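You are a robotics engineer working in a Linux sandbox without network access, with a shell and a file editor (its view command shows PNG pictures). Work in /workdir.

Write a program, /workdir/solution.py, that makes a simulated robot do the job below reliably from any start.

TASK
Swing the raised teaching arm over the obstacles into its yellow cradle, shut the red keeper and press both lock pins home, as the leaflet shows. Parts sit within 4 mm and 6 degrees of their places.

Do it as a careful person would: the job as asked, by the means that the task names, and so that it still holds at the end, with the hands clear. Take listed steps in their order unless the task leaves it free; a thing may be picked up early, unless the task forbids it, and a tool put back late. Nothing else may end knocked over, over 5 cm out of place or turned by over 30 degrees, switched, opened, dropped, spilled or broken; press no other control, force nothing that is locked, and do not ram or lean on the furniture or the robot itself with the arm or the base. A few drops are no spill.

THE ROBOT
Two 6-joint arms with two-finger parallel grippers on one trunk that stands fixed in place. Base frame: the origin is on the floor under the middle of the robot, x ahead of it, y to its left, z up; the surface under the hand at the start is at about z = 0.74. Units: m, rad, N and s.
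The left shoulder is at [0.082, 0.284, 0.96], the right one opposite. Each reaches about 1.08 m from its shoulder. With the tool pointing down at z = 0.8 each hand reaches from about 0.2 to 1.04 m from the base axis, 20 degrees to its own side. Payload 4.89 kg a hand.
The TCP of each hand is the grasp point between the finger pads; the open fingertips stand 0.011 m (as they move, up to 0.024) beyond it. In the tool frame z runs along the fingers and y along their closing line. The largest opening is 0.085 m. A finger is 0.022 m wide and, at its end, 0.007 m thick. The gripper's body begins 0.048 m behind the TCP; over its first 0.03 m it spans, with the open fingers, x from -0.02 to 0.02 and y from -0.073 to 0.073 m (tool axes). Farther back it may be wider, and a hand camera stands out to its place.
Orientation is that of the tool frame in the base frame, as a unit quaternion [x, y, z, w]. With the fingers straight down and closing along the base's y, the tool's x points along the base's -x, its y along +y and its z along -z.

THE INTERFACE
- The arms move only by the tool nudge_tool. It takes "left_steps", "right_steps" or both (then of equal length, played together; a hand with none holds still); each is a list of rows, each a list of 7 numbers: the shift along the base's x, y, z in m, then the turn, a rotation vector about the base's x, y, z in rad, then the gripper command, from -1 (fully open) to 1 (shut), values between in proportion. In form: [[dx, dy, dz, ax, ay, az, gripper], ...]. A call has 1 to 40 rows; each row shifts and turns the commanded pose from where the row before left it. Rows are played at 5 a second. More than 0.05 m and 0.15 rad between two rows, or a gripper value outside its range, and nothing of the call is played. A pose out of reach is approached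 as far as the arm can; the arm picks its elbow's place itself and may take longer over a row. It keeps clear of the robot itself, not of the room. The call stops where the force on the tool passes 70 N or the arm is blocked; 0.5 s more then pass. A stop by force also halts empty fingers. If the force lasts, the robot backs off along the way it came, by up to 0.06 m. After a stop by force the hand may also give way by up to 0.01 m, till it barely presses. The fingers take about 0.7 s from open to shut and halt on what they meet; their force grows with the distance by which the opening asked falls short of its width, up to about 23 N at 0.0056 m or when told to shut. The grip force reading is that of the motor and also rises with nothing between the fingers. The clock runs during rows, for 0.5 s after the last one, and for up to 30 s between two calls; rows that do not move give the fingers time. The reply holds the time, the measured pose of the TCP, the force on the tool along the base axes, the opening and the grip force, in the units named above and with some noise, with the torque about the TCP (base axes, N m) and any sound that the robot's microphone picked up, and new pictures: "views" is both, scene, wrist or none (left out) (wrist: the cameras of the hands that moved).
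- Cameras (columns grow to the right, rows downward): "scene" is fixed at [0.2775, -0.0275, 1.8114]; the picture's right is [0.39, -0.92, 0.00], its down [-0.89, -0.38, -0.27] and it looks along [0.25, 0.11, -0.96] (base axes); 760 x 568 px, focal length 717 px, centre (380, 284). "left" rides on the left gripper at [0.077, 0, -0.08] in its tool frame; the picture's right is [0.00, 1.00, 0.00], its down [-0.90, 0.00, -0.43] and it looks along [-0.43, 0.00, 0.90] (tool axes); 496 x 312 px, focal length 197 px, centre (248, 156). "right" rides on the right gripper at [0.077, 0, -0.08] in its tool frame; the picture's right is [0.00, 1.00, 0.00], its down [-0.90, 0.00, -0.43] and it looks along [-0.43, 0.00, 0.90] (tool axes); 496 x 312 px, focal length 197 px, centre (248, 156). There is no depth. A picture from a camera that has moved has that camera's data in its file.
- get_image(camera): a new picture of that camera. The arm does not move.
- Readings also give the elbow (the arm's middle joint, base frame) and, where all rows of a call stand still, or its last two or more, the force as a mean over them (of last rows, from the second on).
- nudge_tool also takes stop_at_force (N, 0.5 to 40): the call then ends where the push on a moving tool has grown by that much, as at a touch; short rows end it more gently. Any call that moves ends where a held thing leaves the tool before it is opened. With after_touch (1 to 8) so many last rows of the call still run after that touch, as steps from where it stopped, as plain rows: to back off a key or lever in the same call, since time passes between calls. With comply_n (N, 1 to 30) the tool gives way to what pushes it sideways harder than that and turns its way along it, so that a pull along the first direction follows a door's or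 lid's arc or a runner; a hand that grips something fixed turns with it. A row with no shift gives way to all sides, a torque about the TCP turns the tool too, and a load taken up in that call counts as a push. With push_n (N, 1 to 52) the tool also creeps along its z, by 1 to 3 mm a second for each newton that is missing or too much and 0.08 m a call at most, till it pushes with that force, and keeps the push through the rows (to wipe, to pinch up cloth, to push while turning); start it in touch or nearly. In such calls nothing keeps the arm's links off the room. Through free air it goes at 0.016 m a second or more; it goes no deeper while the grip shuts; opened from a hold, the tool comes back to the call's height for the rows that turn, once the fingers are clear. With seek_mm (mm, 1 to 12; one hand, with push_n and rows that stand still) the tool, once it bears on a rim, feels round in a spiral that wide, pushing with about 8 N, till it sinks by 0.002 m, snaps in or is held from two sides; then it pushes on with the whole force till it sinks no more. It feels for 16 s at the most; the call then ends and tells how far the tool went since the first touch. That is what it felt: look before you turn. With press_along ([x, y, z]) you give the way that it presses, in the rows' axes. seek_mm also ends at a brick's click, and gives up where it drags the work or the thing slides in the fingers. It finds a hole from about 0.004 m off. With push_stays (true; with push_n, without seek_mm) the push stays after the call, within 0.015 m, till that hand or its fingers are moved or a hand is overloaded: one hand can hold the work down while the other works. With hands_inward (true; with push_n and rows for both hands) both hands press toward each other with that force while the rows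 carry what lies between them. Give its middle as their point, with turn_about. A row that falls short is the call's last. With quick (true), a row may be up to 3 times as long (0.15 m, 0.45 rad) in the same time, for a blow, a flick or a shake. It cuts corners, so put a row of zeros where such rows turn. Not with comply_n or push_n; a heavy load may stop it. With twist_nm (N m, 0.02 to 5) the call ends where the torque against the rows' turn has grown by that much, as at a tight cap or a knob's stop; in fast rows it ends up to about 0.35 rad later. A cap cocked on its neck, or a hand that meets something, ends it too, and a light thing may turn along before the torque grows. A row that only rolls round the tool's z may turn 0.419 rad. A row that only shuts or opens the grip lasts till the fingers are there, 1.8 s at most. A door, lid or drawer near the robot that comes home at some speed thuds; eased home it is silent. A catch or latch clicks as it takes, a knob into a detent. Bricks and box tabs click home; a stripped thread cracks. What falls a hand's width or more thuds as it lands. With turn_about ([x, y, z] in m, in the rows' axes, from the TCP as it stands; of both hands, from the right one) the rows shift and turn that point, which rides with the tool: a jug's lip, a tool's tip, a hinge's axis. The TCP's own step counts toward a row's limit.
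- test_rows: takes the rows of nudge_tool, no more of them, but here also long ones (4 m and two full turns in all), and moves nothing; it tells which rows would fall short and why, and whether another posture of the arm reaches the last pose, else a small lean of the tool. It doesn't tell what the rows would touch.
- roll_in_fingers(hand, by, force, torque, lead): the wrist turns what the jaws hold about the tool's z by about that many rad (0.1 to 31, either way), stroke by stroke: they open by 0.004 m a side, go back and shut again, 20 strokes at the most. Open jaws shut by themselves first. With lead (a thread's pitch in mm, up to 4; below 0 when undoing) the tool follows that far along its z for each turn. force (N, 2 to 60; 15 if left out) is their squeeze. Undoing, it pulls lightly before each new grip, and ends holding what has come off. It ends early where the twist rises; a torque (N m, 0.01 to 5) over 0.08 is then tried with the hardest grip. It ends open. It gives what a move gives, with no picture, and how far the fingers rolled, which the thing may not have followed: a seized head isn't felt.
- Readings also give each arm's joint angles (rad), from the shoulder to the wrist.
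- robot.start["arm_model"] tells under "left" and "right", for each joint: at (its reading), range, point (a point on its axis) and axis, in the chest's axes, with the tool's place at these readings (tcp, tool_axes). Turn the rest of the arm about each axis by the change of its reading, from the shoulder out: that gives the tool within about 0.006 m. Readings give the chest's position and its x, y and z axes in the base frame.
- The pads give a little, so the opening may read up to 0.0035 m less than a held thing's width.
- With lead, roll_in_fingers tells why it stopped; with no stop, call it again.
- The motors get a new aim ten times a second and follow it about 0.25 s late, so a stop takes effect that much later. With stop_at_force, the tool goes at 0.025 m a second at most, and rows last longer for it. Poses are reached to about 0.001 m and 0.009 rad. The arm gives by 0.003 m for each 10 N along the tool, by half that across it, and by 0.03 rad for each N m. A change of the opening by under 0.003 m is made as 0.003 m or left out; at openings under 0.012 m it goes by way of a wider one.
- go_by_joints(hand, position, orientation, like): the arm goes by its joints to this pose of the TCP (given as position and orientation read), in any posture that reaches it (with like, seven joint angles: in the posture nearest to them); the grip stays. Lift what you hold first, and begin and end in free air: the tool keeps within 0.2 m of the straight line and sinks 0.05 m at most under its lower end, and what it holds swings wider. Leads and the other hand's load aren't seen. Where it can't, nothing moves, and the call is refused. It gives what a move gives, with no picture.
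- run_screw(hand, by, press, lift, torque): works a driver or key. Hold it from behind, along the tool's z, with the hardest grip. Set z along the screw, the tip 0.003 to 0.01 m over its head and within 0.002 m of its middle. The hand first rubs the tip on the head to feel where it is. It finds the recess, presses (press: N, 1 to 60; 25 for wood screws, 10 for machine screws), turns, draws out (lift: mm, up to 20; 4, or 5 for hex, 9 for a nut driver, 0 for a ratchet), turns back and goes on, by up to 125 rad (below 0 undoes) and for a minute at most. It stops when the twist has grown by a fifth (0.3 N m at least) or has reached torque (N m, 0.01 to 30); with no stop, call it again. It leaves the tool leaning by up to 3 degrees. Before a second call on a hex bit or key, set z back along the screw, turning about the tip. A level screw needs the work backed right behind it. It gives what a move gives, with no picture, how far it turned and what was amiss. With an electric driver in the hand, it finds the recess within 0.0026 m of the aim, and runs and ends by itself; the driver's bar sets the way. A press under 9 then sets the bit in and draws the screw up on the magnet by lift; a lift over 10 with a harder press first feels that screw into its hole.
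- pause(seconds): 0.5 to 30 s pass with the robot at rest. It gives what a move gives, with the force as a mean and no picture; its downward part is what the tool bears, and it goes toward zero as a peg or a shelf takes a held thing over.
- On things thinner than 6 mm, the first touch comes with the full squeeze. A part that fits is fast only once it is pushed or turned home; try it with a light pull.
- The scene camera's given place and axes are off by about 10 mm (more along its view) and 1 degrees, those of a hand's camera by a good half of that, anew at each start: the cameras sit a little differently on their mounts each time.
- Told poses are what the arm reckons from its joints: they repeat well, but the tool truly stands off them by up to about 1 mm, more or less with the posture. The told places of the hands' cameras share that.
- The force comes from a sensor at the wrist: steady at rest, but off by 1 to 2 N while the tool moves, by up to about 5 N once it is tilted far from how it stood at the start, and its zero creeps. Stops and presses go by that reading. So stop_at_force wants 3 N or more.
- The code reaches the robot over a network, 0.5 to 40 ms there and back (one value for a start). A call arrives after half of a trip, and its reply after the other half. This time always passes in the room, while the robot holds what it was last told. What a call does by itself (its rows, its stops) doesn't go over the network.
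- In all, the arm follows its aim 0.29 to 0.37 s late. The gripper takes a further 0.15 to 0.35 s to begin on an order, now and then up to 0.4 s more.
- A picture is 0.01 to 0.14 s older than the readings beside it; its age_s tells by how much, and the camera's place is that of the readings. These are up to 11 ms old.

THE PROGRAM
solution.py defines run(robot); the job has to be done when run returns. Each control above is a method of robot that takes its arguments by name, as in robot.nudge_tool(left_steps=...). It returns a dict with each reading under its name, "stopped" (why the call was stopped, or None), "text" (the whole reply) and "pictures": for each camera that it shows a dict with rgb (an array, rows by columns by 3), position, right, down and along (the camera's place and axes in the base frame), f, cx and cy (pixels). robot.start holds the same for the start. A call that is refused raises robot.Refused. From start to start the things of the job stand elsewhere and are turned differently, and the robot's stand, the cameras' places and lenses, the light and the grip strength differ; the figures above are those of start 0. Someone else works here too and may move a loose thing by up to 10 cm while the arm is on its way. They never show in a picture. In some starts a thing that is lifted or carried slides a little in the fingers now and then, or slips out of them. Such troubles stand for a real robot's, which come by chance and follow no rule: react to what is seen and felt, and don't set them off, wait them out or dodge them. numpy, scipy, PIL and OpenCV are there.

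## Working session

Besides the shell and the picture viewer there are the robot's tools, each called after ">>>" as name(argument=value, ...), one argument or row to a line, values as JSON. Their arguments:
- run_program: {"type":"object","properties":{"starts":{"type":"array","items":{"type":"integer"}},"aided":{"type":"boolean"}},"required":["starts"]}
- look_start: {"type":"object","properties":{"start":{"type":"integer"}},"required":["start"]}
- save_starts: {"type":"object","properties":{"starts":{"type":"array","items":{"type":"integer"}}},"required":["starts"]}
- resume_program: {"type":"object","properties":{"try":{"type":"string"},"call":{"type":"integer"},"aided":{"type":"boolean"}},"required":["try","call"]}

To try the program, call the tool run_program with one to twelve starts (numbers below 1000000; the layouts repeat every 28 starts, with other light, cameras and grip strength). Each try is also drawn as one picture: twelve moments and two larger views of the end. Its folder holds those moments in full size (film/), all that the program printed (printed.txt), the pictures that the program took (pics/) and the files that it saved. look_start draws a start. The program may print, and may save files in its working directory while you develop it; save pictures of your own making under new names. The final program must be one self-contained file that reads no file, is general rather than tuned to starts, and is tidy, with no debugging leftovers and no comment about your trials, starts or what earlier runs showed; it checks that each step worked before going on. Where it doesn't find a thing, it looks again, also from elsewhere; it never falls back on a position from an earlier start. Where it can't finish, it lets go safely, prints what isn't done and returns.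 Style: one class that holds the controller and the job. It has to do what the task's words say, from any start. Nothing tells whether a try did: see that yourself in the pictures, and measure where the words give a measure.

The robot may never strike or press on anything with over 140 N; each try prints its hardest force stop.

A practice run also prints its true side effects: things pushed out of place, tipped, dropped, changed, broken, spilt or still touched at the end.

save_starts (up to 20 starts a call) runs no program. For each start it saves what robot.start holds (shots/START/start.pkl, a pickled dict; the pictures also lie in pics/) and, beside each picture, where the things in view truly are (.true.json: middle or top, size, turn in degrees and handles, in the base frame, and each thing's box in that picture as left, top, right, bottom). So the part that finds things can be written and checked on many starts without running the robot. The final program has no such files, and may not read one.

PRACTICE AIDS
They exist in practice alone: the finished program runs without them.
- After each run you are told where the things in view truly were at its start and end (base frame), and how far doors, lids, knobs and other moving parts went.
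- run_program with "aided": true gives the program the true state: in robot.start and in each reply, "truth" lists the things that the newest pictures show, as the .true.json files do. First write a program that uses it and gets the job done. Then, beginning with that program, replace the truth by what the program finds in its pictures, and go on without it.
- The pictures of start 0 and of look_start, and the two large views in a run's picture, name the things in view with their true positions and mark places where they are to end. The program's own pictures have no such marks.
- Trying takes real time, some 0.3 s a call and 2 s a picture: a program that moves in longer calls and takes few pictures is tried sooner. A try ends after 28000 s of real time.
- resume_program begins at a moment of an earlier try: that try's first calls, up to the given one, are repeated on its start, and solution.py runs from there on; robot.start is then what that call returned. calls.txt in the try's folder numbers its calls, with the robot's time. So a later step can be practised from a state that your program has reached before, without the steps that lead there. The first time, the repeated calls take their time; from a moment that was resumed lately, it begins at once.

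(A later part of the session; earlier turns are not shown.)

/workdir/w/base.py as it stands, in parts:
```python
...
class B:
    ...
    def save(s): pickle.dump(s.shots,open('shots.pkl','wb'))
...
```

View /workdir/runs/038_start700002/film.png

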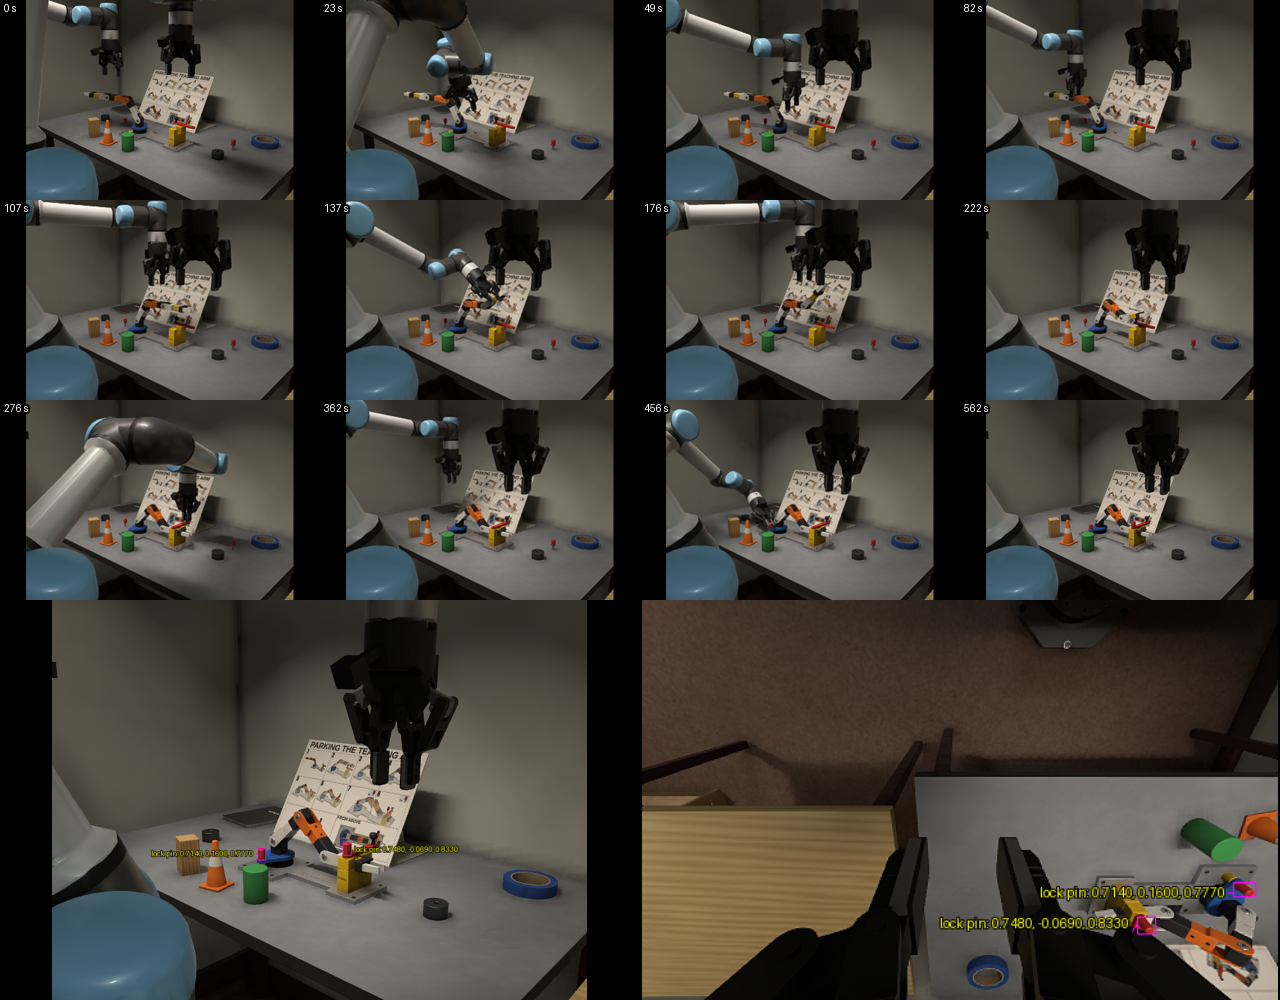

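```bash
cd /workdir && ls runs/038_start700001/pics | grep png | tail -25 | tr '\n' ' '; echo; ls runs/038_start700002/pics | grep png | tail -36 | tr '\n' ' '; echo; grep -n "slipped" -B25 -A6 solution.py | sed -n 1,140p
```

```text
136_right.png 158_right.png 161_right.png 182_right.png 185_right.png 206_right.png 209_right.png 214_left.png 217_left.png 221_left.png 233_left.png 236_left.png 240_left.png 243_left.png 246_left.png 249_left.png 258_left.png 276_left.png 279_left.png 282_left.png 285_left.png 289_left.png 297_left.png 316_right.png 319_right.png 
104_left.png 125_left.png 128_left.png 150_left.png 153_left.png 176_right.png 179_right.png 200_right.png 203_right.png 208_left.png 211_left.png 216_left.png 228_left.png 231_left.png 234_left.png 237_left.png 240_left.png 244_left.png 256_left.png 259_left.png 262_left.png 265_left.png 268_left.png 273_left.png 287_left.png 290_left.png 293_left.png 302_left.png 320_left.png 323_left.png 327_right.png 330_right.png 334_right.png 343_right.png 360_right.png 363_right.png 
876-            self.blocked.append(goal)
877-            raise InterruptedError("there is no free way")
878-        return way
879-
880-    # ------------------------------------------------------------ moving
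881-
882-    def follow(self, poses, pace=0.04, loaded=False, **guard):
883-        """Move the working hand through poses. Returns whether a guard ended the move.
884-
885-        The rows continue from the commanded pose. In free air that is the measured one; a loaded
886-        arm gives way, so then it is kept track of.
887-        """
888-        rows, aim = [], self.aim[self.hand]
889-        for pose in poses:
890-            step = step_between(aim, pose)
891-            count = int(max(norm(step[:3]) / pace, norm(step[3:]) / 0.14)) + 1
892-            rows += [[*(step / count).round(7).tolist(), 1 - 2 * self.gap[self.hand] / OPEN]] * count
893-            aim = pose
894-        for first in range(0, len(rows), 40):
895-            self.readings = self.robot.nudge_tool(**{self.hand + "_steps": rows[first:first + 40]}, **guard)
896-            if self.readings["stopped"]:
897-                break
898-        stopped = self.readings["stopped"]
899-        self.aim[self.hand] = aim if loaded and not stopped else self.tool()
900-        if self.held is not None and self.opening() < 0.004:
901:            raise InterruptedError("the pin has slipped out of its grip")
902-        if stopped and not guard:
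903-            self.blocked.append(poses[-1])
904-            raise InterruptedError(f"a move was stopped: {stopped}")
905-        return bool(stopped)
906-
907-    def travel(self, goal):
```

```bash
cd /workdir && md5sum solution.py && python - <<'E'
from PIL import Image, ImageDraw
def sheet(run, names, out):
    W,H=496,312
    cols=3; rows=(len(names)+cols-1)//cols
    S=Image.new('RGB',(W*cols,H*rows))
    for i,n in enumerate(names):
        im=Image.open(f'runs/{run}/pics/{n}.png').convert('RGB').resize((W,H))
        ImageDraw.Draw(im).text((4,4),n,fill=(255,255,0))
        S.paste(im,((i%cols)*W,(i//cols)*H))
    S.save(out)
sheet('038_start700001',['214_left','217_left','221_left','233_left','236_left','240_left','246_left','249_left','258_left'],'w/slip_700001.png')
sheet('038_start700002',['211_left','216_left','228_left','231_left','240_left','244_left','256_left','259_left','268_left','273_left','293_left','302_left'],'w/slip_700002.png')
E
grep -n "def " solution.py | sed -n 55,120p
```

```text
d17698fb06e12ad642df89ea8e2ac167  solution.py
552:    def spot_joint(self, views, joint, angles):
554:        def cover(angle):
562:    def spot_leaflet(self, views):
590:    def note_bystanders(self, views):
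619:    def fit_bystander(self, name, foot, views):
633:    def stray_red(self, view, without=()):
638:    def red_rays(self, view):
650:    def could_be_head(self, point):
656:    def spot_pin_heads(self, views):
666:        def meeting(chosen):
672:        def passing(point):
698:    def note_pins(self, views, known=()):
707:    def new_heads(self, views):
711:    def reddest_near(self, point, views):
720:    def fit_pin(self, name, pose, views, shift_by, turn_by=(0, 0)):
723:    def shank_shows(self, name, pose, views):
736:    def identify_pin(self, name, head, views):
740:        def credit(good, pin):
762:    def check_held(self):
783:    def posture(hand, pose):
796:    def effort(self, hand, pose):
807:    def within_reach(self, hand, pose):
813:    def distance(cloud, scene, least=0.05, plate_counts=4):
827:    def room(self, hand, poses, gap, scene, held=None):
839:    def choose(options, room, least, ample):
852:    def way_in(pose, length=0.036):
857:    def route(self, goal):
861:        def room(*legs):
864:        def legs(height):
882:    def follow(self, poses, pace=0.04, loaded=False, **guard):
907:    def travel(self, goal):
916:    def glide(self, goal):
924:    def set_gap(self, gap):
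929:    def let_go(self, gap, length=0.036):
935:    def release(self):
939:    def waiting_place(self, hand):
943:    def use(self, hand):
948:    def look_at(self, target, hands=tuple(SIDES), depth=0.09):
954:        def sight(pose):
957:        def cost(hand, pose):
962:        def outlook(hand, pose):
986:    def over_plate(self, hand, x, y, z, yaw=0, lean=0):
991:    def find_fixture(self):
1004:    def survey(self):
1027:    def search_pins(self, near):
1029:        def room(hand, pose):
1050:    def course(self, joint, goal):
1056:    def plan_drive(self, joint, course):
1070:        def room(hand, grasp, count):
1079:    def drive(self, joint, goal):
1109:    def measure(self):
1123:    def short_of(self, pin, course):
1129:    def swing(self):
1155:    def lower(self):
1171:    def shut_keeper(self):
1177:    def hole(self, name, depth):
1181:    def plan_put(self, hand, held, pin, scene):
1189:    def plan_pick(self, pin, scene, hole=None, least=0.0025, anyhow=False):
1195:        def fits_hole(hand, index):
1198:        def room(hand, grasp, index):
1215:    def inspect(self, name, hands):
1232:    def pick(self, name, hole=None):
1234:        def plan():
1273:    def elbow_room(self, point, scene):
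1278:    def plan_sweep(self, pin, scene):
1282:        def clearance(moved):
```

View /workdir/w/slip_700001.png

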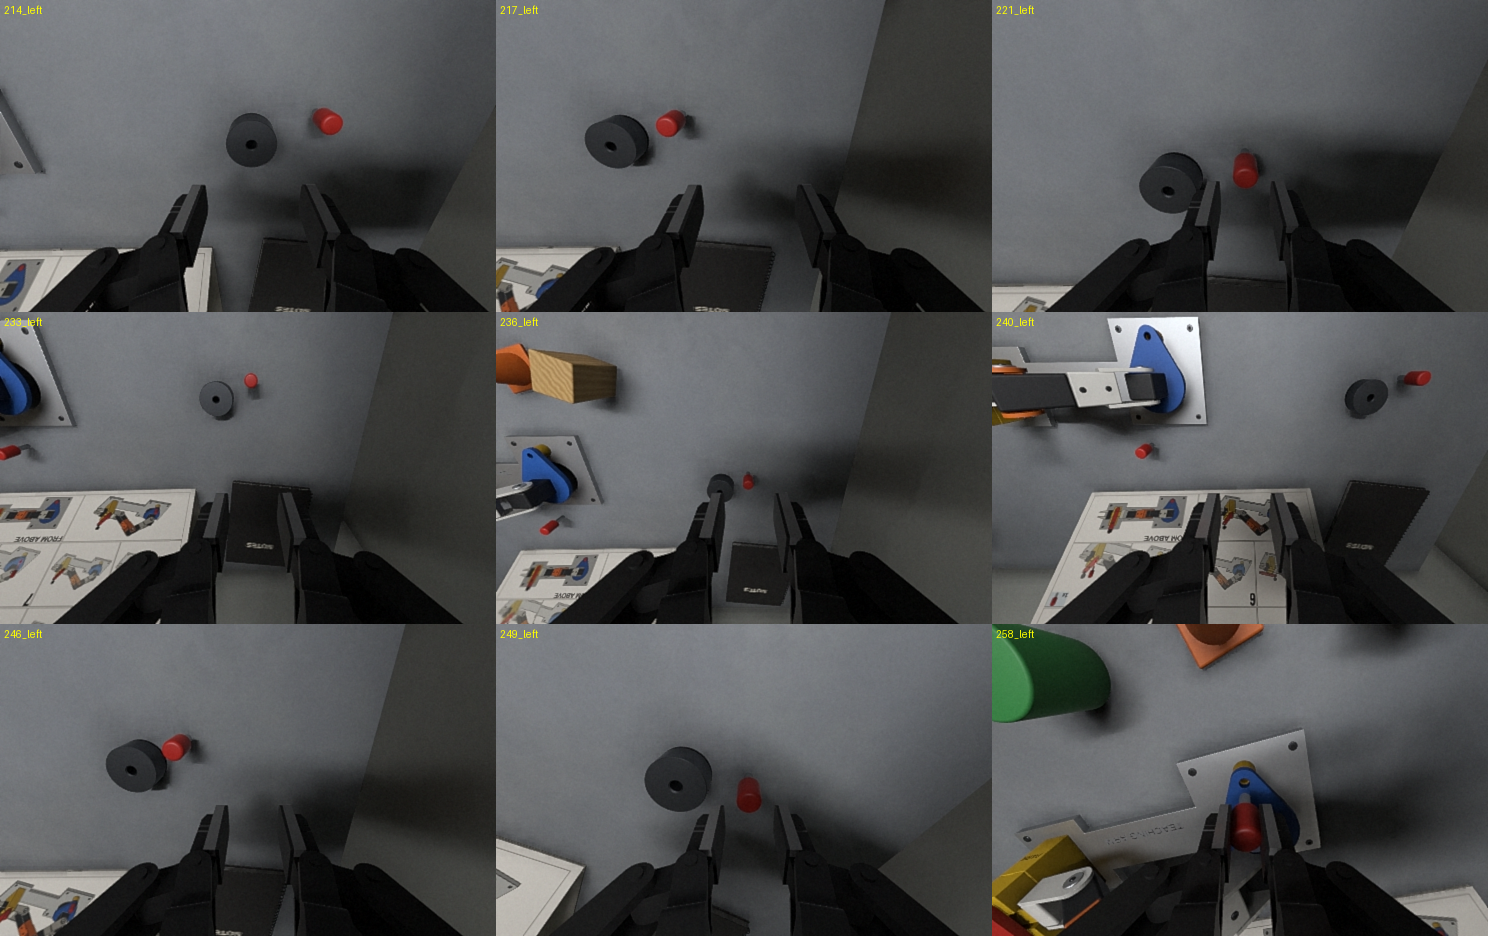

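View /workdir/w/slip_700002.png

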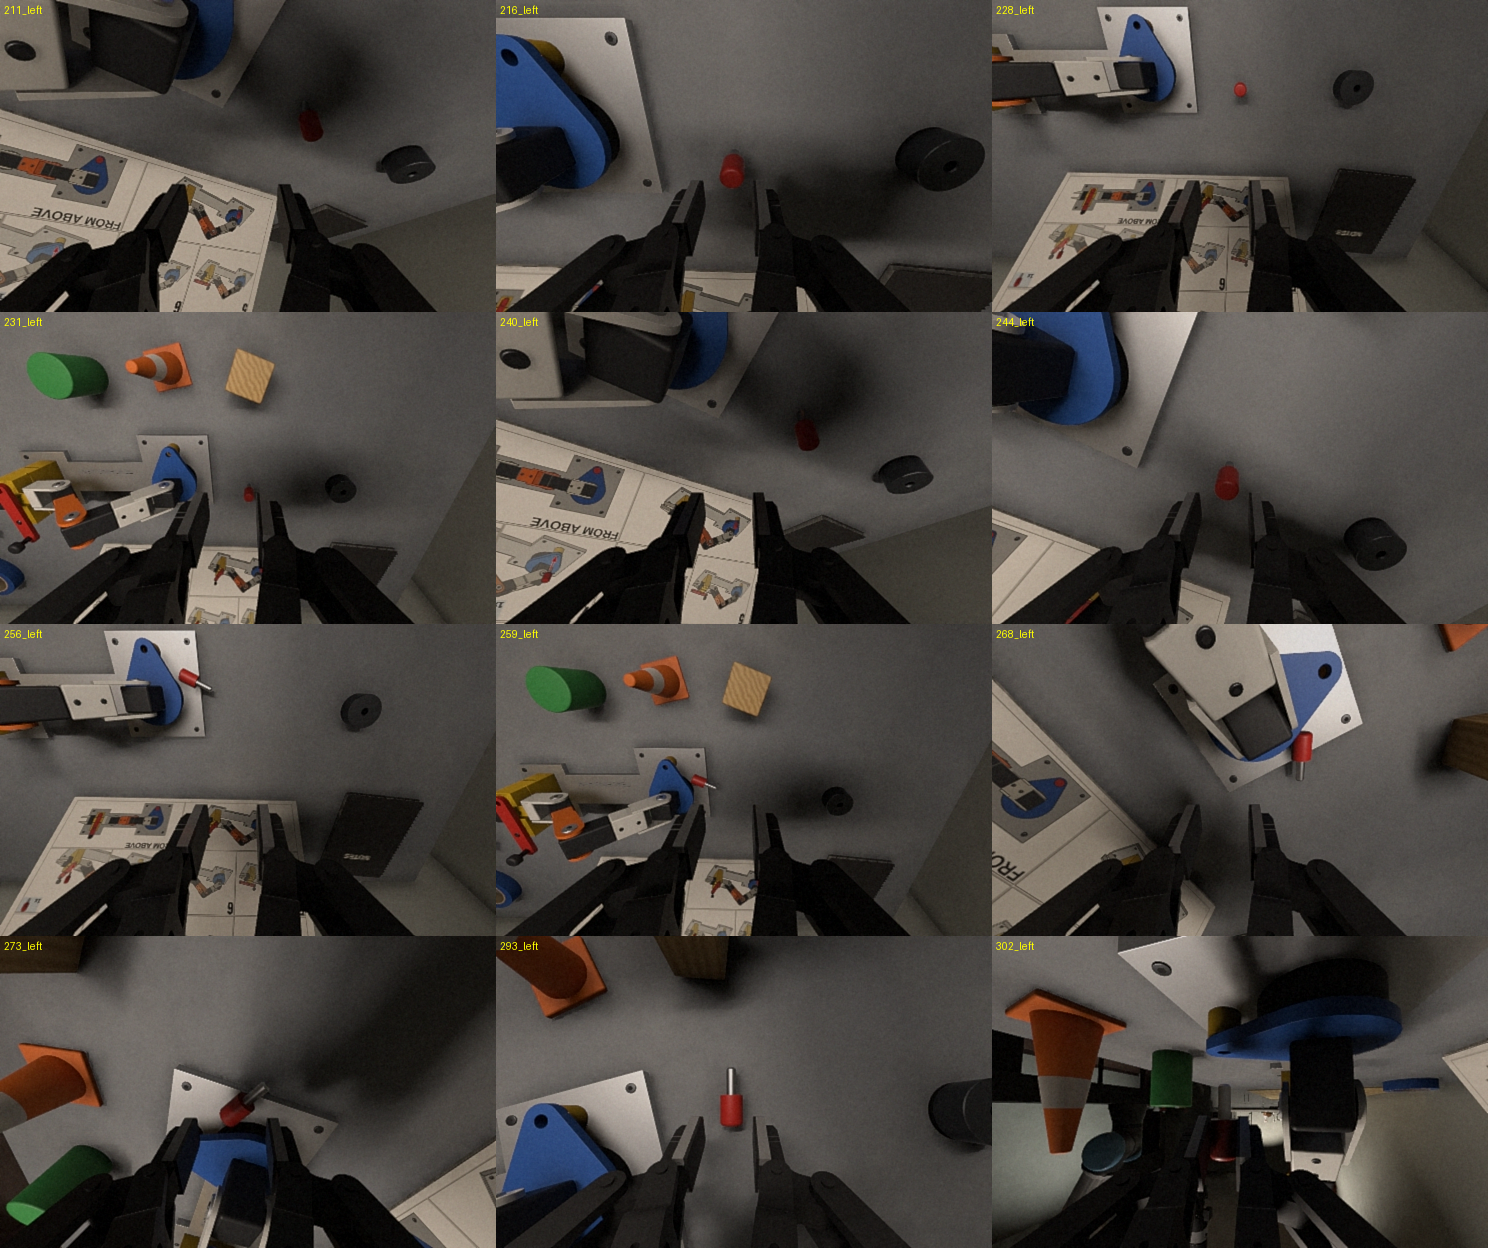

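```bash
cd /workdir && md5sum solution.py runs/036_start700008/solution.py runs/037_start700027/solution.py runs/038_start700015/solution.py && python -m py_compile solution.py && echo compiled; grep -nE "^(import|from|class|def) " solution.py; echo "--- leftovers:"; grep -nEi "open\(|imwrite|\.save\(|pickle|truth|debug|TODO|trial|start [0-9]" solution.py; echo "--- prints:"; grep -n "print(" solution.py; echo "--- printed in the 28 tries:"; cat runs/03[678]_start*/printed.txt | sort | uniq -c
```

```text
d17698fb06e12ad642df89ea8e2ac167  solution.py
d17698fb06e12ad642df89ea8e2ac167  runs/036_start700008/solution.py
d17698fb06e12ad642df89ea8e2ac167  runs/037_start700027/solution.py
d17698fb06e12ad642df89ea8e2ac167  runs/038_start700015/solution.py
compiled
10:from contextlib import suppress
11:from functools import lru_cache
12:from itertools import combinations, product
13:from operator import itemgetter
14:from types import SimpleNamespace
16:import cv2
17:import numpy as np
18:from numpy.linalg import inv, norm
19:from scipy.optimize import least_squares
20:from scipy.spatial import ConvexHull
21:from scipy.spatial.transform import Rotation
26:def shift(x=0.0, y=0.0, z=0.0):
32:def turn(axis, degrees):
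41:def pose_of(position, axes):
47:def displaced(pose, step):
52:def step_between(start, goal):
57:def apart(one, other):
62:def place(pose, points):
66:def unit(vectors):
70:def bend(start, goal):
76:def levelled(pose):
83:def between(start, goal, pace):
90:def box(xs, ys, zs, bevel=0.0):
96:def disc(x, y, radius, zs, sides=28):
101:def solid(link, colour, *clouds):
111:def cheeks(link, colour):
117:def skin(part, spacing):
130:def gripper_solids(gap_mm):
146:def gripper_cloud(gap_mm):
156:def pin_solids(link):
163:def sample(image, pixels):
269:def pin_cloud(pose):
274:def is_true_hold(held):
278:def attitude(pose):
285:def from_attitude(numbers):
289:class ParkTeachingArm:
1514:def run(robot):
--- leftovers:
--- prints:
1492:                print(f"Trying again, as {trouble}.")
1507:            print("The teaching arm is parked and locked.")
1509:            print(f"Giving up, as {trouble}. Not done: {', '.join(name for name, _, _ in steps)}.")
--- printed in the 28 tries:
     28 The teaching arm is parked and locked.
      3 Trying again, as the pin has slipped out of its grip.
```

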